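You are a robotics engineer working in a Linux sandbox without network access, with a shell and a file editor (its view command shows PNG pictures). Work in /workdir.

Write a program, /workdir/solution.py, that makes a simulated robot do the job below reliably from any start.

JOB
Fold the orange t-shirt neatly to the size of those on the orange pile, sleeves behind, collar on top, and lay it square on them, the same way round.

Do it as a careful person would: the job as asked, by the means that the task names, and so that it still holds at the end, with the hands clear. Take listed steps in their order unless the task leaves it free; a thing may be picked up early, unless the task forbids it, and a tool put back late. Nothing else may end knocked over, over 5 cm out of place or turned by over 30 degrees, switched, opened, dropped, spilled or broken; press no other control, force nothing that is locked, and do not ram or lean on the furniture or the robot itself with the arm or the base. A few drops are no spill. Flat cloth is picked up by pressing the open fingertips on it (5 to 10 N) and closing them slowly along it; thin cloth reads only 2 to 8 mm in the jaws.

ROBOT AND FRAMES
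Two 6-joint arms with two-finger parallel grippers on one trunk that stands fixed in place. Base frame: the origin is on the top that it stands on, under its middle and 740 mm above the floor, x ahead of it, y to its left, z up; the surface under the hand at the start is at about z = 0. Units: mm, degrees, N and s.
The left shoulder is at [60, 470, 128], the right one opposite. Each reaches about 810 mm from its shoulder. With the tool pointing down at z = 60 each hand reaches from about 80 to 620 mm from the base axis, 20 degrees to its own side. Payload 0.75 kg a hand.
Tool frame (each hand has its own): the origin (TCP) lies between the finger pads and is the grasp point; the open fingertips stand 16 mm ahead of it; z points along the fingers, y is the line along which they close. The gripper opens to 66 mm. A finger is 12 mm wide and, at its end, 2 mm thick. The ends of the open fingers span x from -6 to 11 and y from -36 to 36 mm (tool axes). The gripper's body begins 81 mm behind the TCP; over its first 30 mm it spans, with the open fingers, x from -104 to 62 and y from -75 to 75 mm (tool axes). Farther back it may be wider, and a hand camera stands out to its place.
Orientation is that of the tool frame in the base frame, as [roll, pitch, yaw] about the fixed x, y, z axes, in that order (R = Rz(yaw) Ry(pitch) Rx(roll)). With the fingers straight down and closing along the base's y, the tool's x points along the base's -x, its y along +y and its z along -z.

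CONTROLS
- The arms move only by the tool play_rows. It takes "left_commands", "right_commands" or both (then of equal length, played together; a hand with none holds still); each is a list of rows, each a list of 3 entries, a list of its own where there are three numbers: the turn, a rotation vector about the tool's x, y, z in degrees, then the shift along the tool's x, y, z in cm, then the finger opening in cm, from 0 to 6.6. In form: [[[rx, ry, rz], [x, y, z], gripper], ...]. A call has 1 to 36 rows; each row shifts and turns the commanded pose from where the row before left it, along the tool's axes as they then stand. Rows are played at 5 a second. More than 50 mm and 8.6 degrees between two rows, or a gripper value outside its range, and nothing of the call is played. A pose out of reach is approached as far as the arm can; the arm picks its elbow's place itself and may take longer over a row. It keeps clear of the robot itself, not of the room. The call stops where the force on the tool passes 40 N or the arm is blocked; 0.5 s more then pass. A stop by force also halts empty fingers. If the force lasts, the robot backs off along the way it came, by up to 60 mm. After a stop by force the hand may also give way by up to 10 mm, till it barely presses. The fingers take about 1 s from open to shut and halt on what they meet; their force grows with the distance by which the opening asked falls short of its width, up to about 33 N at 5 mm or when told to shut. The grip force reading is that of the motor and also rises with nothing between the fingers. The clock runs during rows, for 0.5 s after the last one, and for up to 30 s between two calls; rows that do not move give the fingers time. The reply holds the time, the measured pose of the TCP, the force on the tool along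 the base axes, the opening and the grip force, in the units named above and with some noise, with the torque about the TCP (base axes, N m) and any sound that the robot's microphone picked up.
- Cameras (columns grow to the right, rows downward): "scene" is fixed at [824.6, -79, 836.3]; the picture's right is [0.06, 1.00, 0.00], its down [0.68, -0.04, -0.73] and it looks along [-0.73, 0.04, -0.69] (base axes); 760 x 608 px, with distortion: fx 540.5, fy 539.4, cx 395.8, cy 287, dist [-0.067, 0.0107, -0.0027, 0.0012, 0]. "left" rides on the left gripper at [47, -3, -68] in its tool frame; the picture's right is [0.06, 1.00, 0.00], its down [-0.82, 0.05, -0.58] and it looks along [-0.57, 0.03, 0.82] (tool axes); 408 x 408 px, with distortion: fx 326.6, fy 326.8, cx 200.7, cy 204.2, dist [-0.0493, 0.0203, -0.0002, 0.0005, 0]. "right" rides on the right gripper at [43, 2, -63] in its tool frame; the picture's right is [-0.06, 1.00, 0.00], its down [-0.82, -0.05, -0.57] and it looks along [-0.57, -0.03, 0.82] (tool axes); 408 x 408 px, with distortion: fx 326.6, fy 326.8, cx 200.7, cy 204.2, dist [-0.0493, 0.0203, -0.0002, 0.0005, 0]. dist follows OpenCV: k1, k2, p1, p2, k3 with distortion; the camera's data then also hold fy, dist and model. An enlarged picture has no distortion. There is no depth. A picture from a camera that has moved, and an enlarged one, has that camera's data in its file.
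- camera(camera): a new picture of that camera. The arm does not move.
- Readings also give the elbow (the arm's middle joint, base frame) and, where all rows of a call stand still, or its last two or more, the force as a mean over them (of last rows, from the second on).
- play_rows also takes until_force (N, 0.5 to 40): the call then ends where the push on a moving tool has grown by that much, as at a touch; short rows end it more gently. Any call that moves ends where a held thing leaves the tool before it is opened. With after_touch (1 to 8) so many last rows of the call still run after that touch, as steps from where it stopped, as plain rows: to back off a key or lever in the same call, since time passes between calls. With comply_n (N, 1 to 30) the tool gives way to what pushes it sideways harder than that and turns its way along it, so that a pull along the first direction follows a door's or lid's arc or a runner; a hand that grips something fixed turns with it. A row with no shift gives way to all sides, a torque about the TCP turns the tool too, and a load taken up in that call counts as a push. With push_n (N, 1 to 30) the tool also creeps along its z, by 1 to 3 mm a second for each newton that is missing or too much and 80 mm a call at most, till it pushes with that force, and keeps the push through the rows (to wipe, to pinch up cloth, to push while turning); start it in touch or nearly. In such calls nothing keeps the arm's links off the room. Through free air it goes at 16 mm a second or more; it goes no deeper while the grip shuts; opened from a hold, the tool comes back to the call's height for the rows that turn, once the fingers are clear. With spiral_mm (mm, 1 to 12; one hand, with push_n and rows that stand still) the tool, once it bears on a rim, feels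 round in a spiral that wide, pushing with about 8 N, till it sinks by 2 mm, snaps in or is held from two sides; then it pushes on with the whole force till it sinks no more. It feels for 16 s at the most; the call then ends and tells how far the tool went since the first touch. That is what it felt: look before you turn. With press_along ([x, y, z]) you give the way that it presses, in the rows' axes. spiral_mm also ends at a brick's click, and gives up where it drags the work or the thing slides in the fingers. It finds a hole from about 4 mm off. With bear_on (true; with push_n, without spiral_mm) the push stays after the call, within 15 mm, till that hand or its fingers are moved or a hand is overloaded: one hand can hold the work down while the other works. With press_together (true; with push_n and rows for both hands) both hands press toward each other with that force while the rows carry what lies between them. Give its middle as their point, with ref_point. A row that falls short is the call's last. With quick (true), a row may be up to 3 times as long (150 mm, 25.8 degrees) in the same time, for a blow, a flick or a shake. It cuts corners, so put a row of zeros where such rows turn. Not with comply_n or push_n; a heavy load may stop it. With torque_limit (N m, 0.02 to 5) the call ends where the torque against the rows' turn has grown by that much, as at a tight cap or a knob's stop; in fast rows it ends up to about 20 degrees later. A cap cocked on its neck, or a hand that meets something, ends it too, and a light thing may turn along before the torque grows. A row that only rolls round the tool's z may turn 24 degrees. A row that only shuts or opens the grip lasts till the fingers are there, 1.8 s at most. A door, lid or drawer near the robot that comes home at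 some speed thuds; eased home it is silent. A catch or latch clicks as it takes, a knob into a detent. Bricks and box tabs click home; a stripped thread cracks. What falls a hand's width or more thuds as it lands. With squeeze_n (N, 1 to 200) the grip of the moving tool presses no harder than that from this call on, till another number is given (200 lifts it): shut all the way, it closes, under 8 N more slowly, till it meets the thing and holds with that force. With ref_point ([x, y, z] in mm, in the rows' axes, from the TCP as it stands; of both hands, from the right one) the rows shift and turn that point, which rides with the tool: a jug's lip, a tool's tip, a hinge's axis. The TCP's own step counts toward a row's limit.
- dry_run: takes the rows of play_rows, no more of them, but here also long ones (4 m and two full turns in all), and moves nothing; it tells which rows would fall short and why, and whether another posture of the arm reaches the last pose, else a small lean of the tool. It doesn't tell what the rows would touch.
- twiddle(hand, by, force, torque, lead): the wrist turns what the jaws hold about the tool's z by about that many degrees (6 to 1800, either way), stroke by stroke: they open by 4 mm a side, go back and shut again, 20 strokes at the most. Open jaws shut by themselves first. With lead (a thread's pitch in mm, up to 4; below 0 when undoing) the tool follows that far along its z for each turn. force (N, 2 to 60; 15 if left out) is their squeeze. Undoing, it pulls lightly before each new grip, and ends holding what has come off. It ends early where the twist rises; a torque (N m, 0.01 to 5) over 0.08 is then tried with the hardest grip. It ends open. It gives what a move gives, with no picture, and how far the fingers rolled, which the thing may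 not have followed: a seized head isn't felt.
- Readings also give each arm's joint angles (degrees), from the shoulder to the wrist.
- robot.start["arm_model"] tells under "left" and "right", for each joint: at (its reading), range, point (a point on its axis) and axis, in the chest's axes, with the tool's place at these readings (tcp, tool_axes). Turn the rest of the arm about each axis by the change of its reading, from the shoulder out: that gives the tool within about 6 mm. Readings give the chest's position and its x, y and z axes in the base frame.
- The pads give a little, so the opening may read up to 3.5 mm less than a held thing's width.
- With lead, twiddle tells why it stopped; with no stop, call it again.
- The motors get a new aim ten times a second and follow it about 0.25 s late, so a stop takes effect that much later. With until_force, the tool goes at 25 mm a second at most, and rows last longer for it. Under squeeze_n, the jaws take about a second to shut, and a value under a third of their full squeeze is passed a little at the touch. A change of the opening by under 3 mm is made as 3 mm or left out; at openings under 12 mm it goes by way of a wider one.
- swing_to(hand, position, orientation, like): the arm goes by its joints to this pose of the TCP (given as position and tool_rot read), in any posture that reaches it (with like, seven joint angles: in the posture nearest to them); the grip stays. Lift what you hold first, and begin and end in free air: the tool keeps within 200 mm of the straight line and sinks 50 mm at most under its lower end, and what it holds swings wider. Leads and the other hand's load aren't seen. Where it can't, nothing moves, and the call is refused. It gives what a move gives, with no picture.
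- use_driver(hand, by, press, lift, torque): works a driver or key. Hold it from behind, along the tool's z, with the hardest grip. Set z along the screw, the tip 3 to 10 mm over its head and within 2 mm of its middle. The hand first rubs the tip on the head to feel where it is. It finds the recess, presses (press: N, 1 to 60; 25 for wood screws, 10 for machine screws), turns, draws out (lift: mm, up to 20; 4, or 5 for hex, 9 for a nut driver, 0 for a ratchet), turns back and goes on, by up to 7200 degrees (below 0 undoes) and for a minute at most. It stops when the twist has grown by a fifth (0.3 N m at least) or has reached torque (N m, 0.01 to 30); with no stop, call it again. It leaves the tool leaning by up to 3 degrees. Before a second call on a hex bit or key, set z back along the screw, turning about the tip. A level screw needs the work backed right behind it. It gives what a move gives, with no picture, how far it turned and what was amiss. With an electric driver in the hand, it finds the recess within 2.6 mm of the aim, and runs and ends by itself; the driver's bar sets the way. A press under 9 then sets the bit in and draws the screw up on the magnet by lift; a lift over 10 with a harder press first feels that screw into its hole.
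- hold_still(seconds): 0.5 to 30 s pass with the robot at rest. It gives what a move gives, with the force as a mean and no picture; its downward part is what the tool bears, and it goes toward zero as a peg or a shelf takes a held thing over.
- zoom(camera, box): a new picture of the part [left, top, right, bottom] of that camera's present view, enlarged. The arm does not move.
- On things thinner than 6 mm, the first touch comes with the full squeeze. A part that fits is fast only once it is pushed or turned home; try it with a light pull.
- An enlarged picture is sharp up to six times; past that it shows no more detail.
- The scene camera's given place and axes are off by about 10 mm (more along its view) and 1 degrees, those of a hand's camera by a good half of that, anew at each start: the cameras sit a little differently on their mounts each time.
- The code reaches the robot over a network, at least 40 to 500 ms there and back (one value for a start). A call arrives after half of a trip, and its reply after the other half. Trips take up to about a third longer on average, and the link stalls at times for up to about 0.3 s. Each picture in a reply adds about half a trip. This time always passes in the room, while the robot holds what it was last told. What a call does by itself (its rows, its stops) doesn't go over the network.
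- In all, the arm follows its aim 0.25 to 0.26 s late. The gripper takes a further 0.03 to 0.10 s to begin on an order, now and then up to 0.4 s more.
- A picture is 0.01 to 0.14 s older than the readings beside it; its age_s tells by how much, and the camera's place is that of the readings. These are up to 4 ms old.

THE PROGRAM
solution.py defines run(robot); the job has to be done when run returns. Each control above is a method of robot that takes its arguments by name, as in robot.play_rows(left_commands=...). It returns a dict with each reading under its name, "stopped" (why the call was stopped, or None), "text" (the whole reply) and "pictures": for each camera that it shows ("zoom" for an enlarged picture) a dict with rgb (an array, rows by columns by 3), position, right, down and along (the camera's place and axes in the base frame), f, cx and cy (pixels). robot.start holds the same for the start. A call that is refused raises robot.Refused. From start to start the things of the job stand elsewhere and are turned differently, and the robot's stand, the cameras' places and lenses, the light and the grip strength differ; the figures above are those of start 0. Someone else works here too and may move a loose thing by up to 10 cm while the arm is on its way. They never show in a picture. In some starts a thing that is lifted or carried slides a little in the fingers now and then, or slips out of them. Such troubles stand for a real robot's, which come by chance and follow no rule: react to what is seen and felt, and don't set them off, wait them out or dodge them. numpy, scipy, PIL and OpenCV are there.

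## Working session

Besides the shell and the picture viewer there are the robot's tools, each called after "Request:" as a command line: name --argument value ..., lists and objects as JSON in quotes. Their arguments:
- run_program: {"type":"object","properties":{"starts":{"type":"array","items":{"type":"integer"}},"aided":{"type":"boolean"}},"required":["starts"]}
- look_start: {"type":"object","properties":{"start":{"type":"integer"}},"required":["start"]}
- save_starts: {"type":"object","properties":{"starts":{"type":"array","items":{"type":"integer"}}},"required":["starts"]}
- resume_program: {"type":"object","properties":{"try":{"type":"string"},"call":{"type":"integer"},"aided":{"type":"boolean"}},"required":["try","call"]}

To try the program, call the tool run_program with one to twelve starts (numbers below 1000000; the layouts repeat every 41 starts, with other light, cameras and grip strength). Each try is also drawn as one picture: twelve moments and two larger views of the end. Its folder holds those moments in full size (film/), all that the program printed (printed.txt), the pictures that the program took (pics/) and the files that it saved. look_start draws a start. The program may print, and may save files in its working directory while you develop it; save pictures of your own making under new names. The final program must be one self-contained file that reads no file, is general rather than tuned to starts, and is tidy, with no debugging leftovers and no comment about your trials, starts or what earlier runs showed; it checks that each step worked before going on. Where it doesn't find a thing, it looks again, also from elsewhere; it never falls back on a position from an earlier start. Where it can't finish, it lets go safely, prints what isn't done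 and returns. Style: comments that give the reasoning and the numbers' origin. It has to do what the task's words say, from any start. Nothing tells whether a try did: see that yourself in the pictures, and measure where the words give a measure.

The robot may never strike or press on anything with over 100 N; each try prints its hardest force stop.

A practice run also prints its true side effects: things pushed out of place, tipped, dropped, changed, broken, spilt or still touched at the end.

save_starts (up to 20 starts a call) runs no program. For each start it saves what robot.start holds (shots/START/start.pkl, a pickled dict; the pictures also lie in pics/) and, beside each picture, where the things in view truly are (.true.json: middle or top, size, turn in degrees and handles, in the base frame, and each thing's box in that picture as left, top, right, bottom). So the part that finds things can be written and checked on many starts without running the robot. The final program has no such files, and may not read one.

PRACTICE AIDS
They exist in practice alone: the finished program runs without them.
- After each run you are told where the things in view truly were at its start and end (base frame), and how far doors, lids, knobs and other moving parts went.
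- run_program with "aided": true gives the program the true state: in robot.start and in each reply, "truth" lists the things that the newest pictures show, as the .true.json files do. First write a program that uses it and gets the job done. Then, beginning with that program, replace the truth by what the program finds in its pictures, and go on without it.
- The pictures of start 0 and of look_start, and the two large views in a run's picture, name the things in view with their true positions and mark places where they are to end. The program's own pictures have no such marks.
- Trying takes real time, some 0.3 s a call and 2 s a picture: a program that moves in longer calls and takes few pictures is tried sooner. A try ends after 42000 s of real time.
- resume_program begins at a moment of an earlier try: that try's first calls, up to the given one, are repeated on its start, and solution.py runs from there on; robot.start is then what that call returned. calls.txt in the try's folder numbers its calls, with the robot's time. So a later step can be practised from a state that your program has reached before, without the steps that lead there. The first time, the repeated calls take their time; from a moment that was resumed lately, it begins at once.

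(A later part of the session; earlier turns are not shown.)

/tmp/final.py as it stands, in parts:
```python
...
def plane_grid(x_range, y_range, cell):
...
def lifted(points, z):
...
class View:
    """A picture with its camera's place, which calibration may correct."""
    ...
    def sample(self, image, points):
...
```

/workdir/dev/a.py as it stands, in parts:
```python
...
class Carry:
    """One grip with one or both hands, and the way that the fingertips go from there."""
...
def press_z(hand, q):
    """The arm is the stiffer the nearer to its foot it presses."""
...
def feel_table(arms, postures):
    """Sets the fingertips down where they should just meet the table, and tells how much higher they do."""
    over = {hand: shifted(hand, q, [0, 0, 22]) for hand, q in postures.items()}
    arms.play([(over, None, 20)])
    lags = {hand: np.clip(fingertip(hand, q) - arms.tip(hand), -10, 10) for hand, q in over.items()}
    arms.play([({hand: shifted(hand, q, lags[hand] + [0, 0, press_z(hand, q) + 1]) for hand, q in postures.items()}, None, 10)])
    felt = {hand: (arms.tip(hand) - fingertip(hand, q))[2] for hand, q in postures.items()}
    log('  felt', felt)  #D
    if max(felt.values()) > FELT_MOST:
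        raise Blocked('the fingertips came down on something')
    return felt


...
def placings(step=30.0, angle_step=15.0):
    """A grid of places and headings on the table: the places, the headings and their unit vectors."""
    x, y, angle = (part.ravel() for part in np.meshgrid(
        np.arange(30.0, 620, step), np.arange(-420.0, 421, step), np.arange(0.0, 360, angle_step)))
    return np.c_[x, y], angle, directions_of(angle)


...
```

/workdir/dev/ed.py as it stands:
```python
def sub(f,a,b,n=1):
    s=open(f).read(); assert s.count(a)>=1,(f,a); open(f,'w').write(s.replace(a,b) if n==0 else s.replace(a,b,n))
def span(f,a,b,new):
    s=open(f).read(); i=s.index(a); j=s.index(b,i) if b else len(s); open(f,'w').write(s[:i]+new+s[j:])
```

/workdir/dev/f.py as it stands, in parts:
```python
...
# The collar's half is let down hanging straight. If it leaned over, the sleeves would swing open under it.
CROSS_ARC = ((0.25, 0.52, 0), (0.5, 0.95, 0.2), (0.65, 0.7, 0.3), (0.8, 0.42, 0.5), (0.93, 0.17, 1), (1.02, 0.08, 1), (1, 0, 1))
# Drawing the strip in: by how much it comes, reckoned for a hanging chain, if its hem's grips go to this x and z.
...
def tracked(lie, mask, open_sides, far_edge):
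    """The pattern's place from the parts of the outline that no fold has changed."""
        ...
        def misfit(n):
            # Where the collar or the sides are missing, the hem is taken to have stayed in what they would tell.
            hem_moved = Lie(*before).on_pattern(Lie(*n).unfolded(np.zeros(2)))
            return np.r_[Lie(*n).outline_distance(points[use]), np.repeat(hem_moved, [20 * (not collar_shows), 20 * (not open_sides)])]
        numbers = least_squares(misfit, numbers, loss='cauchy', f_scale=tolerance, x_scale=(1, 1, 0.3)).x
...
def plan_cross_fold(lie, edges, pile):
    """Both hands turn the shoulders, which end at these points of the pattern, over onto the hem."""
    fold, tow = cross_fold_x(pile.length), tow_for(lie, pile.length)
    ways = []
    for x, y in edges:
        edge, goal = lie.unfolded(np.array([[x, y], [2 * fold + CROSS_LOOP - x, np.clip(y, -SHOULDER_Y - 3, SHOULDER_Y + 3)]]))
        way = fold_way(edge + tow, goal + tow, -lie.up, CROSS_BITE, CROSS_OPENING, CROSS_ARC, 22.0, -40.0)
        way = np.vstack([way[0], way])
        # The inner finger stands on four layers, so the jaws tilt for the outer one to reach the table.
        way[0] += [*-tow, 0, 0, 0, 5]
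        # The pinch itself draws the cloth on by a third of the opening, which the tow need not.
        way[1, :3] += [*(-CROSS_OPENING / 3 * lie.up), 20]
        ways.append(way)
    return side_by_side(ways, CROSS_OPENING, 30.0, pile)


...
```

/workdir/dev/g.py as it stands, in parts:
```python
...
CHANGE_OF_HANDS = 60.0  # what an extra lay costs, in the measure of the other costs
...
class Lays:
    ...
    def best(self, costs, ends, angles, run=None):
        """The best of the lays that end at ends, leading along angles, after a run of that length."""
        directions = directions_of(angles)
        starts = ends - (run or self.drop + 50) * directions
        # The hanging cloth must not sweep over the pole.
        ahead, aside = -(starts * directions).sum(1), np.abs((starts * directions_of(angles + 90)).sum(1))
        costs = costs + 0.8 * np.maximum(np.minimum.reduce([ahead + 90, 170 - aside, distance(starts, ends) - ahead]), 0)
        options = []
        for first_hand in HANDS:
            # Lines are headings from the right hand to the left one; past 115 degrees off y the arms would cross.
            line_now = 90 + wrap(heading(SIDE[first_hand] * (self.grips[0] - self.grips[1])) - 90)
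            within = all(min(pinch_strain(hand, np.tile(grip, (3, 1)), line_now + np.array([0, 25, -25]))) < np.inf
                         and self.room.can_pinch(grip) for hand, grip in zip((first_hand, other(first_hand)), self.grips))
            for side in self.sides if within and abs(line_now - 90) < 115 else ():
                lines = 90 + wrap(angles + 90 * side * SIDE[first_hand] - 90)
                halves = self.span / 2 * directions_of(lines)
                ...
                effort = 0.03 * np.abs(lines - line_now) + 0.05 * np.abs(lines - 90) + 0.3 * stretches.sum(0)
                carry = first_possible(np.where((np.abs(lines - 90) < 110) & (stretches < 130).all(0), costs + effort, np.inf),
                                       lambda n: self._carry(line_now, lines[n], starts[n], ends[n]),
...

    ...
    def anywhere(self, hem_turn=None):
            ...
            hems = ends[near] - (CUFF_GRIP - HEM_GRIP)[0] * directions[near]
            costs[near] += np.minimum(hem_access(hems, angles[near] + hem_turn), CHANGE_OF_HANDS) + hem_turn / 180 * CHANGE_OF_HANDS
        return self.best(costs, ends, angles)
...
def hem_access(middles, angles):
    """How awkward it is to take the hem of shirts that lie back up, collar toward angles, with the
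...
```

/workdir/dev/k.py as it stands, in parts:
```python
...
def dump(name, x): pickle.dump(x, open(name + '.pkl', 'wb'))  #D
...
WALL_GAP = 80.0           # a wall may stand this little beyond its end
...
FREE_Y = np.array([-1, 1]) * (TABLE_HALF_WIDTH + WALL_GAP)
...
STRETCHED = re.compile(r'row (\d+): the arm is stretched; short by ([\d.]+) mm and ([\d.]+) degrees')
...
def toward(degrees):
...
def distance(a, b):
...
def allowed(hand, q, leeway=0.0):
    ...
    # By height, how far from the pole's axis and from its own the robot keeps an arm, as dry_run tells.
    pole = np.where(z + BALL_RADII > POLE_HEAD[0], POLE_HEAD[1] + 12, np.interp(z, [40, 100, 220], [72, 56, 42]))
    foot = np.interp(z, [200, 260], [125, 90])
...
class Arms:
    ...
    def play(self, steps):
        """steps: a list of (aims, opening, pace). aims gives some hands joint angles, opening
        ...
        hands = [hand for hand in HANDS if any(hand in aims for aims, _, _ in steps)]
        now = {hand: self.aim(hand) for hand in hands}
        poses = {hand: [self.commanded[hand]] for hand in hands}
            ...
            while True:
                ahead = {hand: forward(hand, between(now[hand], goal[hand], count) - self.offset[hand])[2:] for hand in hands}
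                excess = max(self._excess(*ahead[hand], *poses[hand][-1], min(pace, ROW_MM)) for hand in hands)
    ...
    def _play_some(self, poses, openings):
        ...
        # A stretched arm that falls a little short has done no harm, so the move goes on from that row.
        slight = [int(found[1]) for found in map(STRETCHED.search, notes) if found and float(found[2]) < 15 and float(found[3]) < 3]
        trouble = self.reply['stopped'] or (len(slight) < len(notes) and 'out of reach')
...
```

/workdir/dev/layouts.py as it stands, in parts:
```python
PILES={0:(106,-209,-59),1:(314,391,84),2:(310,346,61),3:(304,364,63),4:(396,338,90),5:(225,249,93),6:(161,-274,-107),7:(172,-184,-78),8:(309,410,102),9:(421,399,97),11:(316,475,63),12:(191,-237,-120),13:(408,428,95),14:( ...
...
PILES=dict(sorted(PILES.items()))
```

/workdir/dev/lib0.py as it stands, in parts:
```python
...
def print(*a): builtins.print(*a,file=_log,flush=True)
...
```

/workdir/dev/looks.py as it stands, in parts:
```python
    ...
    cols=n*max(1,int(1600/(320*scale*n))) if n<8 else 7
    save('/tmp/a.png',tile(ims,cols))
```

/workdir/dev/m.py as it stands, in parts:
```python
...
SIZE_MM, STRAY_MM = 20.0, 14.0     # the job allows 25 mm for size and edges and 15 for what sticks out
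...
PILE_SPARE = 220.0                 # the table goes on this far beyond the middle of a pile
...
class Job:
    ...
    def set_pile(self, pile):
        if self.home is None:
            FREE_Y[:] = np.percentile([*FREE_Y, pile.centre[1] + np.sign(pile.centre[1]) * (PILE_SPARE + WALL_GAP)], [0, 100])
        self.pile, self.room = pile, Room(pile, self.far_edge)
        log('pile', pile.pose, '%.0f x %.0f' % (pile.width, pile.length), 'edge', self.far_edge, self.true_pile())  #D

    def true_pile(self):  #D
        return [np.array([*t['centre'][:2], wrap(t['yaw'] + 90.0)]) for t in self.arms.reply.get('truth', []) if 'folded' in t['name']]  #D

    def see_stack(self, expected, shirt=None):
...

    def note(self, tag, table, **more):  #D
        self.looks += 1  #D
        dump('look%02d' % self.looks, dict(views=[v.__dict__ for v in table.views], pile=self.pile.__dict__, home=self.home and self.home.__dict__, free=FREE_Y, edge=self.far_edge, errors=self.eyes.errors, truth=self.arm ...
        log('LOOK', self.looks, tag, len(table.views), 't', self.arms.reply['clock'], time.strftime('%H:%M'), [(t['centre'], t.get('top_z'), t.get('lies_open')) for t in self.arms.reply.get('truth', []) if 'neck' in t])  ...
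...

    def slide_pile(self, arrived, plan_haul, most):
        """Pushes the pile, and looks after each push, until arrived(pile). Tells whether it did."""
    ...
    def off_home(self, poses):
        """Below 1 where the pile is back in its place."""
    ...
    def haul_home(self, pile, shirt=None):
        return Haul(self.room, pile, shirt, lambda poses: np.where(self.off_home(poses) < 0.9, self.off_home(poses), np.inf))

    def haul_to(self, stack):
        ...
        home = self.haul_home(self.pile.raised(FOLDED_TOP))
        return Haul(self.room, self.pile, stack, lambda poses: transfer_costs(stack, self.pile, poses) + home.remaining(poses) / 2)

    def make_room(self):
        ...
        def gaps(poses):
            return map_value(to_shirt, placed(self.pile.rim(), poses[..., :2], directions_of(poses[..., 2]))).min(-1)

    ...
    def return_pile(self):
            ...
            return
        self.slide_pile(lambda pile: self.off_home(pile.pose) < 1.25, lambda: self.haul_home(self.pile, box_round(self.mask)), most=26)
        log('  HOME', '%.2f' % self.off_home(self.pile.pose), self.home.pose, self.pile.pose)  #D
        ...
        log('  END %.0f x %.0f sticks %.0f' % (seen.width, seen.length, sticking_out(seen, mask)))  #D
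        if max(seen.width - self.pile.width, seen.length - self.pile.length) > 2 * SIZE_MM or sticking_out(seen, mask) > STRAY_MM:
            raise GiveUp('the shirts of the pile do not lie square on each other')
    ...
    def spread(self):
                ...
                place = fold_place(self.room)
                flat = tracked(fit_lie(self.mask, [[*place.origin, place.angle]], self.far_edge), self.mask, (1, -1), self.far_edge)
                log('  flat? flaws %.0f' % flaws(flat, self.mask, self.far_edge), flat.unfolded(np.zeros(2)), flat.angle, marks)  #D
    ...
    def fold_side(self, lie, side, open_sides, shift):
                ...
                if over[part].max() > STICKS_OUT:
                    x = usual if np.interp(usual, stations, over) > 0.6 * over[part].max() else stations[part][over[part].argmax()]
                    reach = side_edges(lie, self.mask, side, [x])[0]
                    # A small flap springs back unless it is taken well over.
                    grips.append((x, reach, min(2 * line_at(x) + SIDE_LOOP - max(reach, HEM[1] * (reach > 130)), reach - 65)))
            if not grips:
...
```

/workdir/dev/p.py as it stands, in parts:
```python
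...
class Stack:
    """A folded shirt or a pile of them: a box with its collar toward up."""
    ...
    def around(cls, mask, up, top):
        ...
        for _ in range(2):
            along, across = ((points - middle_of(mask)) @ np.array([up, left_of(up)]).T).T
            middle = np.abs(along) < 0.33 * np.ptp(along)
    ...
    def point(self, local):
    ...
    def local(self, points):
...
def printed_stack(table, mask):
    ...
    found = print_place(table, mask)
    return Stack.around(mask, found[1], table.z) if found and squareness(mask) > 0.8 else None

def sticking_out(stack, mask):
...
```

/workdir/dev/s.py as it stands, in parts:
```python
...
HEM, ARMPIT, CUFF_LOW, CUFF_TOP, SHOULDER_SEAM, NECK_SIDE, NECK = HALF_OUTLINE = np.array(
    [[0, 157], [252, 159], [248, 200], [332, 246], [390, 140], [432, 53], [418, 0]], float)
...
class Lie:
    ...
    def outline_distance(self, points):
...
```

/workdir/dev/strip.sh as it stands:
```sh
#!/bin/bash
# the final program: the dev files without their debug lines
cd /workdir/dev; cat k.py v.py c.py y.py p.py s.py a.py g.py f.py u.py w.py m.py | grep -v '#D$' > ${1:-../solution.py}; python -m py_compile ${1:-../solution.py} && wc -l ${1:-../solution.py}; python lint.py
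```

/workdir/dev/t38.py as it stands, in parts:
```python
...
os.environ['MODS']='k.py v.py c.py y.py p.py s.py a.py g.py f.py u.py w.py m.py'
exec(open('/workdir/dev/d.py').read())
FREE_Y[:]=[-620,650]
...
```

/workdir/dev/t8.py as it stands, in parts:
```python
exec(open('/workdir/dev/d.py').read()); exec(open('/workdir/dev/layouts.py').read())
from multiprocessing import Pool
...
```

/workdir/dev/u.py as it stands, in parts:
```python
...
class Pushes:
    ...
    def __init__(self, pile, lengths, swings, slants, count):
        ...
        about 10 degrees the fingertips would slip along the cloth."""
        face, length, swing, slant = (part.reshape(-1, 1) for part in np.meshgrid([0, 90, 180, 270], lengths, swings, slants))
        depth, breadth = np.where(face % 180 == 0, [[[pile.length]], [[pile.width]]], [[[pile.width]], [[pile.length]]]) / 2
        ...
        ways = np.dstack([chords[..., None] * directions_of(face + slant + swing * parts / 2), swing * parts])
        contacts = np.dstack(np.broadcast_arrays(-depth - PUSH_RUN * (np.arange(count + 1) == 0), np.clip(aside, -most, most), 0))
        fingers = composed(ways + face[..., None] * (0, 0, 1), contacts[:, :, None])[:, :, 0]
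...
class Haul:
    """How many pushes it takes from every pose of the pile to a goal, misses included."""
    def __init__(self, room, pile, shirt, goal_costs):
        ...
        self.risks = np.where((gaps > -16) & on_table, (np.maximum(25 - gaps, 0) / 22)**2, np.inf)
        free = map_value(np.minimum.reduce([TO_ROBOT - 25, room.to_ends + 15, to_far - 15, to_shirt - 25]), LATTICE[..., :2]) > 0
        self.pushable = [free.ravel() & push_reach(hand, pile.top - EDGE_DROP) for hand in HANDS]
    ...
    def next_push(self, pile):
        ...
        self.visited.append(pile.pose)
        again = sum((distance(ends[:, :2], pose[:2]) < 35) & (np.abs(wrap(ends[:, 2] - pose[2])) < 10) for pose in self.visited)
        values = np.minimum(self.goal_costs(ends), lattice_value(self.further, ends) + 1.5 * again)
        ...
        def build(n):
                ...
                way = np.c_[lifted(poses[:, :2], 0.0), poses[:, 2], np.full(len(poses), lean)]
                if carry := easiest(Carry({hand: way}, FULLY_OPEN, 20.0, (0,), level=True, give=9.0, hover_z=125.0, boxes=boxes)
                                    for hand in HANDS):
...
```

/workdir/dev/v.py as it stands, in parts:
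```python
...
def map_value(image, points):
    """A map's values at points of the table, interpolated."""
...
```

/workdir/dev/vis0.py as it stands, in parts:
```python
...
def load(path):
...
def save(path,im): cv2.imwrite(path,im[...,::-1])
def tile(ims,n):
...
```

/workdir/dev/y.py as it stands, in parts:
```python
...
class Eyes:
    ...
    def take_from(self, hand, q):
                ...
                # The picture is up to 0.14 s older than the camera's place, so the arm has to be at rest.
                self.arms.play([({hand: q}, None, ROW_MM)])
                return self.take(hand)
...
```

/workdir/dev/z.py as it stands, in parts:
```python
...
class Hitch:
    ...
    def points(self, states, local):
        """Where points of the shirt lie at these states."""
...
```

```bash
cd /workdir/dev; cp ../solution.py /tmp/before.py; cat > e30.py <<'EOF'
from ed import *
def wrap(f,head,tail,anchor):
    "break the line between head and tail; the tail is aligned just after anchor"
    s=open(f).read(); old=head+' '+tail; assert s.count(old)==1,(f,old,s.count(old))
    i=s.index(old); line=s[s.rfind('\n',0,i)+1:s.index('\n',i)]
    col=line.index(anchor)+len(anchor)
    open(f,'w').write(s.replace(old,head+'\n'+' '*col+tail))
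wrap('k.py','self.offset[hand])[2:]','for hand in hands}','ahead = {')
wrap('k.py','map(STRETCHED.search, notes)','if found and','slight = [')
wrap('a.py','press_z(hand, q) + 1])','for hand, q in postures','arms.play([({')
wrap('g.py','(stretches < 130).all(0),','costs + effort','np.where(')
sub('g.py','''costs[near] += np.minimum(hem_access(hems, angles[near] + hem_turn), CHANGE_OF_HANDS) + hem_turn / 180 * CHANGE_OF_HANDS''',
'''costs[near] += (np.minimum(hem_access(hems, angles[near] + hem_turn), CHANGE_OF_HANDS)
                            + hem_turn / 180 * CHANGE_OF_HANDS)''')
wrap('f.py','(0.8, 0.42, 0.5),','(0.93, 0.17, 1)','CROSS_ARC = (')
wrap('f.py','outline_distance(points[use]),','np.repeat','np.r_[')
wrap('f.py','np.array([[x, y],','[2 * fold','np.array([')
wrap('u.py','(part.reshape(-1, 1)','for part in np.meshgrid','slant = (')
wrap('u.py','(np.arange(count + 1) == 0),','np.clip(aside','broadcast_arrays(')
wrap('u.py','to_shirt - 25]),','LATTICE[..., :2]) > 0','map_value(')
wrap('u.py','pose[2])) < 10)','for pose in self.visited','sum(')
wrap('u.py','20.0, (0,), level=True, give=9.0,','hover_z=125.0','Carry(')
sub('m.py','''            FREE_Y[:] = np.percentile([*FREE_Y, pile.centre[1] + np.sign(pile.centre[1]) * (PILE_SPARE + WALL_GAP)], [0, 100])''',
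'''            FREE_Y[:] = np.percentile([*FREE_Y, pile.centre[1] + np.sign(pile.centre[1]) * (PILE_SPARE + WALL_GAP)],
                                      [0, 100])''')
wrap('m.py','Haul(self.room, self.pile, stack,','lambda poses','Haul(')
wrap('m.py','self.off_home(pile.pose) < 1.25,','lambda: self.haul_home','slide_pile(')
sub('m.py','''        if max(seen.width - self.pile.width, seen.length - self.pile.length) > 2 * SIZE_MM or sticking_out(seen, mask) > STRAY_MM:''',
'''        if (max(seen.width - self.pile.width, seen.length - self.pile.length) > 2 * SIZE_MM
                or sticking_out(seen, mask) > STRAY_MM):''')
wrap('m.py','place.angle]], self.far_edge),','self.mask, (1, -1)','tracked(')
sub('m.py','''x = usual if np.interp(usual, stations, over) > 0.6 * over[part].max() else stations[part][over[part].argmax()]''',
'''x = (usual if np.interp(usual, stations, over) > 0.6 * over[part].max()
                         else stations[part][over[part].argmax()])''')
wrap('m.py','max(reach, HEM[1] * (reach > 130)),','reach - 65','min(')
EOF
PYTHONPATH=. python e30.py; ./strip.sh; python -c "
import ast;print(ast.dump(ast.parse(open('/tmp/before.py').read()))==ast.dump(ast.parse(open('/workdir/solution.py').read())))"; cp k.py v.py c.py y.py p.py s.py a.py g.py f.py u.py w.py m.py ../solution.py old/v046/; sed -n '/^# The job/,$p' ../solution.py | head -150
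```

```text
2472 ../solution.py
unused globals {'CUFF_LOW', 'run', 'ARMPIT'}
attrs never read set() methods never used set()
self attrs never set set()
longest 125 0
[]
True
# The job
# ---------------------------------------------------------------------------

PILE_TOP = 42.0                    # two shirts, pressed flat
FOLDED_Z, FOLDED_TOP = 15.0, 36.0  # the height of a folded shirt's outline, and of its top
FLAT_ENOUGH = 24.0                 # mm of flaws that the folds hide
SIZE_MM, STRAY_MM = 20.0, 14.0     # the job allows 25 mm for size and edges and 15 for what sticks out
ASKEW = 8.0                        # degrees at which the shirt's corners are SIZE_MM off the pile's
PLEATED = 0.33                     # with this much of the print hidden there is a pleat; two looks differ by half of it
ROUNDED = 3.0                      # seen from above, the pile's rounded edges make it this much too small
HOME_MM, HOME_DEGREES = 20.0, 9.0  # the pile is back in its place; well inside what the job allows
WORN = {'hem': 4, 'across': 3, 'cuffs': 3, 'front': 2, 'ends': 4, 'apex': 3, 'missed': 3}  # lays of a kind in vain
PILE_SPARE = 220.0                 # the table goes on this far beyond the middle of a pile
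ROUNDS, GRIPS = 6, 70              # how often the folding is begun, and cloth is gripped, at the most


class GiveUp(Exception):
    """The job cannot be finished."""


class Misfolded(Exception):
    """The shirt has to be spread anew."""


class Job:
    def __init__(self, robot):
        self.arms = Arms(robot)
        self.eyes = Eyes(robot, self.arms)
        self.folds = Folds()
        self.pile = self.room = self.far_edge = None
        self.home = None               # where the pile lay before it was first pushed
        self.table = self.mask = None  # the newest map of the shirt, and where it covers the table, if it does
        self.grips_left = GRIPS

    # --- Finding things

    def survey(self):
        """A map of all the table in front of the robot."""
        x, y = GRID[..., 0], GRID[..., 1]
        front = (x > 0) & (x < 700) & (np.abs(y) < 520) & (TO_ROBOT > 30)
        self.arms.go_park()
        table = TableMap([self.eyes.take('scene')], z=FEATURE_Z)
        return self.eyes.fill(table, lambda seen: front | grown(seen.orange, 30), 8)

    def calibrate(self):
        """Finds the joints' and cameras' errors from many views of the cloth, then the pile and the
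        table's edge. Returns the shirt's outline."""
        for seed in range(4):
            table = self.survey()
            centres = [middle_of(mask) for mask in pieces(table.orange, neck=35)]
            views = list(table.views)
            for hand in HANDS if centres else ():
                self.arms.go_park(other(hand))
                views += self.eyes.varied_views(hand, centres, 9 + 2 * seed, 7 * seed)
            pairs = matched_rays(views, centres)
            if not pairs:
                continue
            errors, gaps = fit_errors(views, pairs)
            # A good fit has thousands of pairs of rays, which meet within a millimetre.
            if len(gaps) < 600 or np.median(gaps) > 1.5:
                continue
            self.eyes.errors = errors
            self.arms.offset = {hand: errors[hand][:6] for hand in HANDS}
            views = [view.correct(errors) for view in views]
            pile, others = find_pile(TableMap(views, z=FEATURE_Z))
            if pile and others:
                self.far_edge = TableMap(views, z=0.0).far_edge()
                pile.top = PILE_TOP
                self.set_pile(pile)
                return outline(others[0])
        raise GiveUp('the pile and the loose shirt were not both found')

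    def set_pile(self, pile):
        if self.home is None:
            FREE_Y[:] = np.percentile([*FREE_Y, pile.centre[1] + np.sign(pile.centre[1]) * (PILE_SPARE + WALL_GAP)],
                                      [0, 100])
        self.pile, self.room = pile, Room(pile, self.far_edge)


    def see_stack(self, expected, shirt=None):
        """The stack that is nearest to where it is expected, its map and its mask. shirt: a mask to leave out."""
        near = polygon_mask(expected.corners(margin=30))
        off_shirt = np.ones_like(near) if shirt is None else ~grown(shirt, 8)
        self.arms.go_park()
        table = TableMap(z=expected.top - 10)
        for region, squarest in ((near, 0.7), (self.room.to_edge > 0, 0.7), (near, 0.0)):
            self.eyes.fill(table, lambda seen: (region | grown(seen.orange & off_shirt, 20)) & (TO_ROBOT > 20), 4)
            found = [mask for mask in pieces(table.orange & off_shirt, neck=35) if squareness(mask) > squarest]
            if found:
                mask = closed(min(found, key=lambda mask: distance(middle_of(mask), expected.centre)))
                shown = print_place(table, mask)
                return Stack.around(mask, shown[1] if shown else expected.up, expected.top), table, mask
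        raise GiveUp('the pile is not to be seen')

    def measure_pile(self, expected):
        """Finds the pile anew, from straight above; a push or someone else may have moved it."""
        seen = self.see_stack(expected, self.mask)[0]
        self.set_pile(seen if self.home is None else expected.at(seen.pose))


    def find_shirt(self, expected, z=CLOTH_Z):
        """Maps the shirt, which is expected round these points of the table. Tells whether it was seen."""
        near = grown(hull_of(expected), 20)
        off_pile = ~polygon_mask(self.pile.corners(margin=14))
        free = (self.room.to_things > 10) & (self.room.to_edge > -40)
        self.arms.go_park()
        table = TableMap(z=z, pile=self.pile)
        for region in (near, free):
            self.eyes.fill(table, lambda seen: free & (region | grown(seen.orange & off_pile, 30)), 6)
            if found := pieces(table.orange & off_pile):
                self.table, self.mask = table, found[0]
                return True
        return False

    def pile_strayed(self):
        """Cloth along most of a side of the pile may be the pile itself, moved by someone. Tells whether it is."""
        beside = polygon_mask(self.pile.corners(margin=30)) & ~polygon_mask(self.pile.corners(margin=14))
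        if area(beside & self.table.orange) < 1600:
            return False
        seen = self.see_stack(self.pile)[0]
        alike = max(abs(seen.width - self.pile.width), abs(seen.length - self.pile.length)) < 15
        if not alike or distance(seen.corners(), self.pile.corners()).max() < 15:
            return False
        self.set_pile(self.pile.at(seen.pose))
        return True

    def look(self, expected, z=CLOTH_Z):
        if not self.find_shirt(expected, z) or (self.pile_strayed() and not self.find_shirt(expected, z)):
            raise GiveUp('the shirt is not to be seen')

    # --- Handling

    def attempt(self, moves, carry):
        """Runs moves, which grip, carry and let go; lets go whatever happens. Tells whether all went as planned."""
        self.grips_left -= 1
        if self.grips_left < 0:
            raise GiveUp('too many tries')
        try:
            moves(self.arms, carry)
            return True
        except Blocked:
            release(self.arms, list(carry.paths), min(carry.opening - 16, 40))
            return False

    def carry_out(self, carry, z=CLOTH_Z):
        """Pinches, carries, lets go and looks."""
        done = self.attempt(pinch_and_carry, carry)
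        self.look(carry.footprint if done and carry.footprint is not None else outline(self.mask), z)
        return done
```

```bash
cd /workdir/dev; PYTHONPATH=. python - <<'EOF'
from ed import *
sub('m.py','\n\n    def true_pile(self):','\n    #D\n    def true_pile(self):')
sub('m.py','\n\n    def note(self,','\n    #D\n    def note(self,')
EOF
./strip.sh; python -c "
import ast;print(ast.dump(ast.parse(open('/tmp/before.py').read()))==ast.dump(ast.parse(open('/workdir/solution.py').read())))"; cp m.py ../solution.py old/v046/; df -h /workdir | tail -1
```

```text
2470 ../solution.py
unused globals {'run', 'ARMPIT', 'CUFF_LOW'}
attrs never read set() methods never used set()
self attrs never set set()
longest 125 0
[]
True
/dev/vda        252G  4.6G   77G   6% /
```

Request:
run_program --starts '[40,223,228,231,232,233,234,236,239,240,241,243]'

```text
start 40: the program ran to its end; ended at 736 s after 306 calls; force stops 0; side effects: none; picture: runs/046_start40/film.png
truly, at the start (base frame, mm): orange t-shirt middle [368.0, 58.0, 28.0], its own corners (two of the hem, then the upper outer ends) [[419.0, 18.0, 2.0], [425.0, 110.0, 2.0], [407.0, 147.0, 1.0], [378.0, -34.0, 1.0]], the middle of its top edge [283.0, 115.0, 2.0], 20% lying open; folded orange t-shirt middle [350.0, 374.0, 31.0], turned 105.0 degrees; folded orange t-shirt middle [347.0, 376.0, 10.0], turned 103.0 degrees
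truly, at the end (base frame, mm): orange t-shirt middle [373.0, 385.0, 57.0], its own corners (two of the hem, then the upper outer ends) [[300.0, 370.0, 59.0], [302.0, 433.0, 60.0], [330.0, 442.0, 60.0], [378.0, 318.0, 48.0]], the middle of its top edge [276.0, 376.0, 43.0], 24% lying open; folded orange t-shirt middle [364.0, 383.0, 31.0], turned 102.0 degrees; folded orange t-shirt middle [362.0, 380.0, 10.0], turned 100.0 degrees

start 223: the program ran to its end; ended at 745 s after 351 calls; force stops 0; side effects: none; picture: runs/046_start223/film.png
truly, at the start (base frame, mm): orange t-shirt middle [292.0, 37.0, 28.0], its own corners (two of the hem, then the upper outer ends) [[343.0, -5.0, 2.0], [352.0, 87.0, 2.0], [335.0, 124.0, 1.0], [299.0, -56.0, 1.0]], the middle of its top edge [209.0, 96.0, 2.0], 21% lying open; folded orange t-shirt middle [330.0, 405.0, 31.0], turned 88.0 degrees; folded orange t-shirt middle [332.0, 416.0, 10.0], turned 85.0 degrees
truly, at the end (base frame, mm): orange t-shirt middle [356.0, 410.0, 56.0], its own corners (two of the hem, then the upper outer ends) [[284.0, 396.0, 53.0], [282.0, 431.0, 57.0], [320.0, 465.0, 55.0], [337.0, 365.0, 52.0]], the middle of its top edge [245.0, 405.0, 43.0], 26% lying open; folded orange t-shirt middle [345.0, 412.0, 31.0], turned 88.0 degrees; folded orange t-shirt middle [345.0, 416.0, 10.0], turned 87.0 degrees

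start 228: the program ran to its end; ended at 1452 s after 684 calls; force stops 0; side effects: none; picture: runs/046_start228/film.png
truly, at the start (base frame, mm): orange t-shirt middle [357.0, -285.0, 28.0], its own corners (two of the hem, then the upper outer ends) [[413.0, -319.0, 2.0], [407.0, -227.0, 2.0], [385.0, -193.0, 1.0], [379.0, -376.0, 1.0]], the middle of its top edge [265.0, -241.0, 2.0], 20% lying open; folded orange t-shirt middle [247.0, 206.0, 31.0], turned 63.0 degrees; folded orange t-shirt middle [254.0, 208.0, 10.0], turned 60.0 degrees
truly, at the end (base frame, mm): orange t-shirt middle [268.0, 204.0, 58.0], its own corners (two of the hem, then the upper outer ends) [[181.0, 186.0, 46.0], [228.0, 300.0, 43.0], [271.0, 274.0, 69.0], [204.0, 159.0, 55.0]], the middle of its top edge [169.0, 255.0, 43.0], 27% lying open; folded orange t-shirt middle [252.0, 214.0, 31.0], turned 57.0 degrees; folded orange t-shirt middle [249.0, 211.0, 10.0], turned 58.0 degrees

start 231: the program ran to its end; ended at 1762 s after 785 calls; force stops 0; side effects: none; picture: runs/046_start231/film.png
truly, at the start (base frame, mm): orange t-shirt middle [75.0, 187.0, 28.0], its own corners (two of the hem, then the upper outer ends) [[10.0, 196.0, 2.0], [50.0, 114.0, 2.0], [83.0, 91.0, 1.0], [20.0, 263.0, 1.0]], the middle of its top edge [176.0, 179.0, 2.0], 20% lying open
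truly, at the end (base frame, mm): orange t-shirt middle [218.0, -75.0, 56.0], its own corners (two of the hem, then the upper outer ends) [[222.0, 37.0, 39.0], [306.0, -75.0, 48.0], [284.0, -126.0, 63.0], [196.0, 0.0, 69.0]], the middle of its top edge [306.0, -31.0, 44.0], 27% lying open; folded orange t-shirt middle [227.0, -69.0, 31.0], turned -64.0 degrees

start 232: the program ran to its end; ended at 920 s after 447 calls; force stops 0; side effects: none; picture: runs/046_start232/film.png
truly, at the start (base frame, mm): orange t-shirt middle [168.0, 185.0, 28.0], its own corners (two of the hem, then the upper outer ends) [[112.0, 219.0, 2.0], [115.0, 127.0, 2.0], [137.0, 93.0, 1.0], [148.0, 276.0, 1.0]], the middle of its top edge [258.0, 138.0, 2.0], 20% lying open; folded orange t-shirt middle [215.0, -248.0, 31.0], turned -78.0 degrees; folded orange t-shirt middle [217.0, -250.0, 10.0], turned -81.0 degrees
truly, at the end (base frame, mm): orange t-shirt middle [204.0, -271.0, 56.0], its own corners (two of the hem, then the upper outer ends) [[263.0, -202.0, 45.0], [293.0, -297.0, 53.0], [246.0, -316.0, 62.0], [207.0, -195.0, 52.0]], the middle of its top edge [309.0, -249.0, 43.0], 27% lying open; folded orange t-shirt middle [213.0, -265.0, 31.0], turned -71.0 degrees; folded orange t-shirt middle [222.0, -256.0, 10.0], turned -78.0 degrees

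start 233: the program ran to its end; ended at 644 s after 317 calls; force stops 0; side effects: none; picture: runs/046_start233/film.png
truly, at the start (base frame, mm): orange t-shirt middle [407.0, -54.0, 28.0], its own corners (two of the hem, then the upper outer ends) [[472.0, -45.0, 2.0], [410.0, 24.0, 2.0], [371.0, 36.0, 1.0], [480.0, -111.0, 1.0]], the middle of its top edge [307.0, -75.0, 2.0], 20% lying open; folded orange t-shirt middle [291.0, 338.0, 31.0], turned 118.0 degrees; folded orange t-shirt middle [289.0, 349.0, 10.0], turned 115.0 degrees
truly, at the end (base frame, mm): orange t-shirt middle [305.0, 340.0, 55.0], its own corners (two of the hem, then the upper outer ends) [[249.0, 251.0, 51.0], [218.0, 337.0, 55.0], [263.0, 370.0, 53.0], [325.0, 268.0, 56.0]], the middle of its top edge [213.0, 282.0, 43.0], 27% lying open; folded orange t-shirt middle [292.0, 335.0, 31.0], turned 119.0 degrees; folded orange t-shirt middle [292.0, 342.0, 10.0], turned 116.0 degrees

start 234: the program ran to its end; ended at 761 s after 345 calls; force stops 0; side effects: none; picture: runs/046_start234/film.png
truly, at the start (base frame, mm): orange t-shirt middle [311.0, -15.0, 28.0], its own corners (two of the hem, then the upper outer ends) [[372.0, -41.0, 2.0], [354.0, 49.0, 2.0], [327.0, 80.0, 1.0], [345.0, -102.0, 1.0]], the middle of its top edge [215.0, 17.0, 2.0], 20% lying open; folded orange t-shirt middle [415.0, 465.0, 31.0], turned 92.0 degrees; folded orange t-shirt middle [415.0, 473.0, 10.0], turned 89.0 degrees
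truly, at the end (base frame, mm): orange t-shirt middle [435.0, 465.0, 56.0], its own corners (two of the hem, then the upper outer ends) [[353.0, 422.0, 48.0], [373.0, 491.0, 49.0], [423.0, 566.0, 52.0], [409.0, 393.0, 58.0]], the middle of its top edge [357.0, 465.0, 43.0], 26% lying open; folded orange t-shirt middle [423.0, 465.0, 31.0], turned 84.0 degrees; folded orange t-shirt middle [423.0, 472.0, 10.0], turned 82.0 degrees

start 236: the program ran to its end; ended at 647 s after 321 calls; force stops 0; side effects: none; picture: runs/046_start236/film.png
truly, at the start (base frame, mm): orange t-shirt middle [324.0, -24.0, 28.0], its own corners (two of the hem, then the upper outer ends) [[377.0, -63.0, 2.0], [381.0, 29.0, 2.0], [361.0, 65.0, 1.0], [337.0, -117.0, 1.0]], the middle of its top edge [237.0, 29.0, 2.0], 20% lying open
truly, at the end (base frame, mm): orange t-shirt middle [346.0, 436.0, 55.0], its own corners (two of the hem, then the upper outer ends) [[286.0, 370.0, 53.0], [270.0, 423.0, 57.0], [298.0, 472.0, 52.0], [358.0, 385.0, 58.0]], the middle of its top edge [247.0, 382.0, 43.0], 27% lying open; folded orange t-shirt middle [332.0, 437.0, 31.0], turned 118.0 degrees

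start 239: the program ran to its end; ended at 893 s after 451 calls; force stops 1, the hardest at 58 N; side effects: none; picture: runs/046_start239/film.png
truly, at the start (base frame, mm): orange t-shirt middle [65.0, 241.0, 28.0], its own corners (two of the hem, then the upper outer ends) [[0.0, 250.0, 2.0], [40.0, 167.0, 2.0], [74.0, 145.0, 1.0], [10.0, 317.0, 1.0]], the middle of its top edge [166.0, 234.0, 2.0], 20% lying open; folded orange t-shirt middle [179.0, -252.0, 31.0], turned -110.0 degrees; folded orange t-shirt middle [174.0, -257.0, 10.0], turned -112.0 degrees
truly, at the end (base frame, mm): orange t-shirt middle [163.0, -240.0, 54.0], its own corners (two of the hem, then the upper outer ends) [[266.0, -236.0, 48.0], [182.0, -337.0, 53.0], [188.0, -258.0, 46.0], [218.0, -186.0, 53.0]], the middle of its top edge [259.0, -293.0, 43.0], 29% lying open; folded orange t-shirt middle [175.0, -247.0, 31.0], turned -120.0 degrees; folded orange t-shirt middle [177.0, -243.0, 10.0], turned -123.0 degrees

start 240: the program ran to its end; ended at 1051 s after 464 calls; force stops 1, the hardest at 40 N; side effects: none; picture: runs/046_start240/film.png
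truly, at the start (base frame, mm): orange t-shirt middle [101.0, 145.0, 28.0], its own corners (two of the hem, then the upper outer ends) [[36.0, 150.0, 2.0], [82.0, 70.0, 2.0], [117.0, 50.0, 1.0], [42.0, 217.0, 1.0]], the middle of its top edge [203.0, 145.0, 2.0], 20% lying open; folded orange t-shirt middle [207.0, -169.0, 31.0], turned -59.0 degrees; folded orange t-shirt middle [210.0, -180.0, 10.0], turned -61.0 degrees
truly, at the end (base frame, mm): orange t-shirt middle [192.0, -168.0, 56.0], its own corners (two of the hem, then the upper outer ends) [[253.0, -114.0, 49.0], [247.0, -141.0, 54.0], [276.0, -197.0, 67.0], [157.0, -86.0, 43.0]], the middle of its top edge [278.0, -98.0, 43.0], 28% lying open; folded orange t-shirt middle [202.0, -158.0, 31.0], turned -59.0 degrees; folded orange t-shirt middle [204.0, -160.0, 10.0], turned -59.0 degrees

start 241: the program ran to its end; ended at 683 s after 310 calls; force stops 0; side effects: none; picture: runs/046_start241/film.png
truly, at the start (base frame, mm): orange t-shirt middle [367.0, -60.0, 28.0], its own corners (two of the hem, then the upper outer ends) [[423.0, -95.0, 2.0], [420.0, -3.0, 2.0], [399.0, 32.0, 1.0], [386.0, -151.0, 1.0]], the middle of its top edge [278.0, -12.0, 2.0], 21% lying open
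truly, at the end (base frame, mm): orange t-shirt middle [436.0, 400.0, 56.0], its own corners (two of the hem, then the upper outer ends) [[357.0, 373.0, 48.0], [368.0, 444.0, 58.0], [409.0, 467.0, 62.0], [399.0, 342.0, 55.0]], the middle of its top edge [326.0, 394.0, 43.0], 26% lying open; folded orange t-shirt middle [424.0, 398.0, 31.0], turned 93.0 degrees

start 243: the program ran to its end; ended at 1549 s after 739 calls; force stops 1, the hardest at 46 N; side effects: none; picture: runs/046_start243/film.png
truly, at the start (base frame, mm): orange t-shirt middle [102.0, 139.0, 28.0], its own corners (two of the hem, then the upper outer ends) [[40.0, 159.0, 2.0], [65.0, 71.0, 2.0], [94.0, 42.0, 1.0], [62.0, 223.0, 1.0]], the middle of its top edge [201.0, 114.0, 2.0], 20% lying open; folded orange t-shirt middle [177.0, -272.0, 31.0], turned -119.0 degrees; folded orange t-shirt middle [170.0, -274.0, 10.0], turned -121.0 degrees
truly, at the end (base frame, mm): orange t-shirt middle [158.0, -259.0, 56.0], its own corners (two of the hem, then the upper outer ends) [[239.0, -262.0, 45.0], [208.0, -342.0, 47.0], [144.0, -329.0, 54.0], [214.0, -228.0, 58.0]], the middle of its top edge [250.0, -308.0, 43.0], 26% lying open; folded orange t-shirt middle [171.0, -265.0, 31.0], turned -125.0 degrees; folded orange t-shirt middle [169.0, -264.0, 10.0], turned -127.0 degrees
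```

```bash
cd /workdir/dev; for d in ../runs/046_start*; do echo $d "$(cat $d/printed.txt)"; done; ls ../runs/046_start40/film ../runs/046_start40/pics | tail -32; cat ../runs/046_start40/pics/$(ls ../runs/046_start40/pics | grep json | tail -1); cat endt.py
```

```text
../runs/046_start223 
../runs/046_start228 
../runs/046_start231 
../runs/046_start232 
../runs/046_start233 
../runs/046_start234 
../runs/046_start236 
../runs/046_start239 
../runs/046_start240 
../runs/046_start241 
../runs/046_start243 
../runs/046_start40 
213_right.json
213_right.png
227_left.json
227_left.png
230_right.json
230_right.png
234_left.json
234_left.png
248_left.json
248_left.png
251_left.json
251_left.png
266_left.json
266_left.png
269_left.json
269_left.png
273_left.json
273_left.png
288_left.json
288_left.png
293_left.json
293_left.png
296_left.json
296_left.png
331_left.json
331_left.png
334_left.json
334_left.png
348_left.json
348_left.png
352_left.json
352_left.png
{"position": [340.6, 325.1, 573.7], "right": [0.2781, -0.9509, -0.1365], "down": [-0.9327, -0.2332, -0.2751], "along": [0.2297, 0.2038, -0.9516], "f": 326.6, "cx": 200.7, "cy": 204.2, "fy": 326.8, "dist": [-0.0493, 0.0203, -0.0002, 0.0005, 0], "model": "radial", "age_s": 0.101}import re,sys,numpy as np
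txt=open(sys.argv[1]).read()
for blk in re.split(r'\n(?=start \d+:)',txt):
    s=re.match(r'start (\d+)',blk); L=[l for l in blk.split('\n') if l.startswith('truly')]
    if not s or len(L)<2 or 'own corners' not in L[1]: continue
    num=lambda t:np.array([float(x) for x in re.findall(r'-?\d+\.?\d*',t)])
    a,b=[[num(p.split('middle',1)[1]) for p in l.split('mm):')[1].split(';')] for l in L]
    sh,top=b[0],b[1]; ang=np.radians(top[3]+90); A=np.array([[np.cos(ang),np.sin(ang)],[-np.sin(ang),np.cos(ang)]])
    loc=lambda p:(A@(p[:2]-top[:2])).round().astype(int)
    print(s[1],'mid',loc(sh[:3]),'neck',loc(sh[15:18]),'own',[loc(sh[3+3*i:6+3*i]).tolist() for i in range(4)],'| pile moved',[int(np.hypot(*(p[:2]-q[:2]))) for p,q in zip(a[1:][::-1],b[1:][::-1])],[int(q[3]-p[3]) for p,q in zip(a[1:][::-1],b[1:][::-1])])
```

```bash
cd /workdir/dev; cat > r046.py <<'EOF'
# start: shirt middle, own corners, neck, top folded (x,y,turn), start of top folded
E={40:([373,385],[[300,370],[302,433],[330,442],[378,318]],[276,376],[364,383,102],[350,374,105]),
223:([356,410],[[284,396],[282,431],[320,465],[337,365]],[245,405],[345,412,88],[330,405,88]),
228:([268,204],[[181,186],[228,300],[271,274],[204,159]],[169,255],[252,214,57],[247,206,63]),
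231:([218,-75],[[222,37],[306,-75],[284,-126],[196,0]],[306,-31],[227,-69,-64],None),
232:([204,-271],[[263,-202],[293,-297],[246,-316],[207,-195]],[309,-249],[213,-265,-71],[215,-248,-78]),
233:([305,340],[[249,251],[218,337],[263,370],[325,268]],[213,282],[292,335,119],[291,338,118]),
234:([435,465],[[353,422],[373,491],[423,566],[409,393]],[357,465],[423,465,84],[415,465,92]),
236:([346,436],[[286,370],[270,423],[298,472],[358,385]],[247,382],[332,437,118],None),
239:([163,-240],[[266,-236],[182,-337],[188,-258],[218,-186]],[259,-293],[175,-247,-120],[179,-252,-110]),
240:([192,-168],[[253,-114],[247,-141],[276,-197],[157,-86]],[278,-98],[202,-158,-59],[207,-169,-59]),
241:([436,400],[[357,373],[368,444],[409,467],[399,342]],[326,394],[424,398,93],None),
243:([158,-259],[[239,-262],[208,-342],[144,-329],[214,-228]],[250,-308],[171,-265,-125],[177,-272,-119])}
EOF
cat > endv.py <<'EOF'
# endv.py RUN: last hand pictures as top views, collar down; true end positions in the pile's axes
exec(open('/workdir/dev/d.py').read()); import glob,json
exec(open('/workdir/dev/layouts.py').read())
run=sys.argv[1]; exec(open(f'/workdir/dev/r{run}.py').read()); ims=[]
for s,(mid,own,neck,top,was) in E.items():
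    p=Stack(np.array(top[:2],float),toward(top[2]+90.),189,229,0); was=was or PILES[s%41]
    print(s,'mid',p.local(np.array(mid)).round(),'neck',p.local(np.array(neck)).round(),'own',p.local(np.array(own)).round().tolist(),'moved %.0f mm %.0f deg'%(distance(top[:2],was[:2]),top[2]-was[2]))
    best=None
    for f in sorted(glob.glob(f'/workdir/runs/{run}_start{s}/pics/*t.json'),key=lambda f:int(f.split('/')[-1].split('_')[0]))[-2:]:
        d=json.load(open(f)); d['rgb']=cv2.imread(f[:-4]+'png')[...,::-1].copy(); v=View(d,'x',{})
        k=distance(v.position[:2],p.centre)/v.position[2]
        if best is None or k<best[0]: best=(k,v)
    v=best[1]; P=lifted(p.point(plane_grid((-165,165),(-165,165),.75)),66.)
    im=np.ascontiguousarray(v.sample(v.rgb,P)); cv2.putText(im,str(s),(3,16),0,.6,(255,0,0),2); ims.append(im)
save('/tmp/a.png',tile(ims,4))
EOF
python endv.py 046
```

```text
40 mid [-9. -0.] neck [ 88. -11.] own [[65.0, -1.0], [50.0, -62.0], [21.0, -65.0], [-0.0, 66.0]] moved 17 mm -3 deg
223 mid [-11.   2.] neck [100.  10.] own [[60.0, 18.0], [64.0, -17.0], [27.0, -52.0], [6.0, 47.0]] moved 17 mm 0 deg
228 mid [-19.  -0.] neck [92. 11.] own [[44.0, 62.0], [67.0, -59.0], [17.0, -61.0], [10.0, 72.0]] moved 9 mm -6 deg
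231 mid [-11.  -1.] neck [88. -0.] own [[42.0, 97.0], [68.0, -40.0], [26.0, -76.0], [2.0, 76.0]] moved 4 mm -1 deg
232 mid [-10.  -3.] neck [ 96. -16.] own [[68.0, 43.0], [65.0, -56.0], [15.0, -59.0], [17.0, 68.0]] moved 17 mm 7 deg
233 mid [-14.   2.] neck [95.  8.] own [[78.0, 53.0], [64.0, -38.0], [8.0, -45.0], [4.0, 75.0]] moved 3 mm 1 deg
234 mid [-12.  -1.] neck [66.  7.] own [[65.0, 50.0], [52.0, -21.0], [11.0, -100.0], [6.0, 73.0]] moved 8 mm -8 deg
236 mid [-12.   7.] neck [101.   9.] own [[72.0, 38.0], [61.0, -17.0], [14.0, -47.0], [1.0, 58.0]] moved 13 mm -1 deg
239 mid [-14.   0.] neck [96.  2.] own [[73.0, 55.0], [51.0, -74.0], [17.0, -3.0], [7.0, 74.0]] moved 6 mm -10 deg
240 mid [-14.  -3.] neck [96. 12.] own [[66.0, 11.0], [47.0, -9.0], [43.0, -72.0], [-1.0, 85.0]] moved 12 mm 0 deg
241 mid [-12.  -1.] neck [98. -1.] own [[68.0, 21.0], [54.0, -49.0], [11.0, -70.0], [28.0, 55.0]] moved 8 mm -1 deg
243 mid [-14.  -3.] neck [89. 10.] own [[54.0, 41.0], [74.0, -42.0], [15.0, -68.0], [14.0, 55.0]] moved 9 mm -6 deg
```

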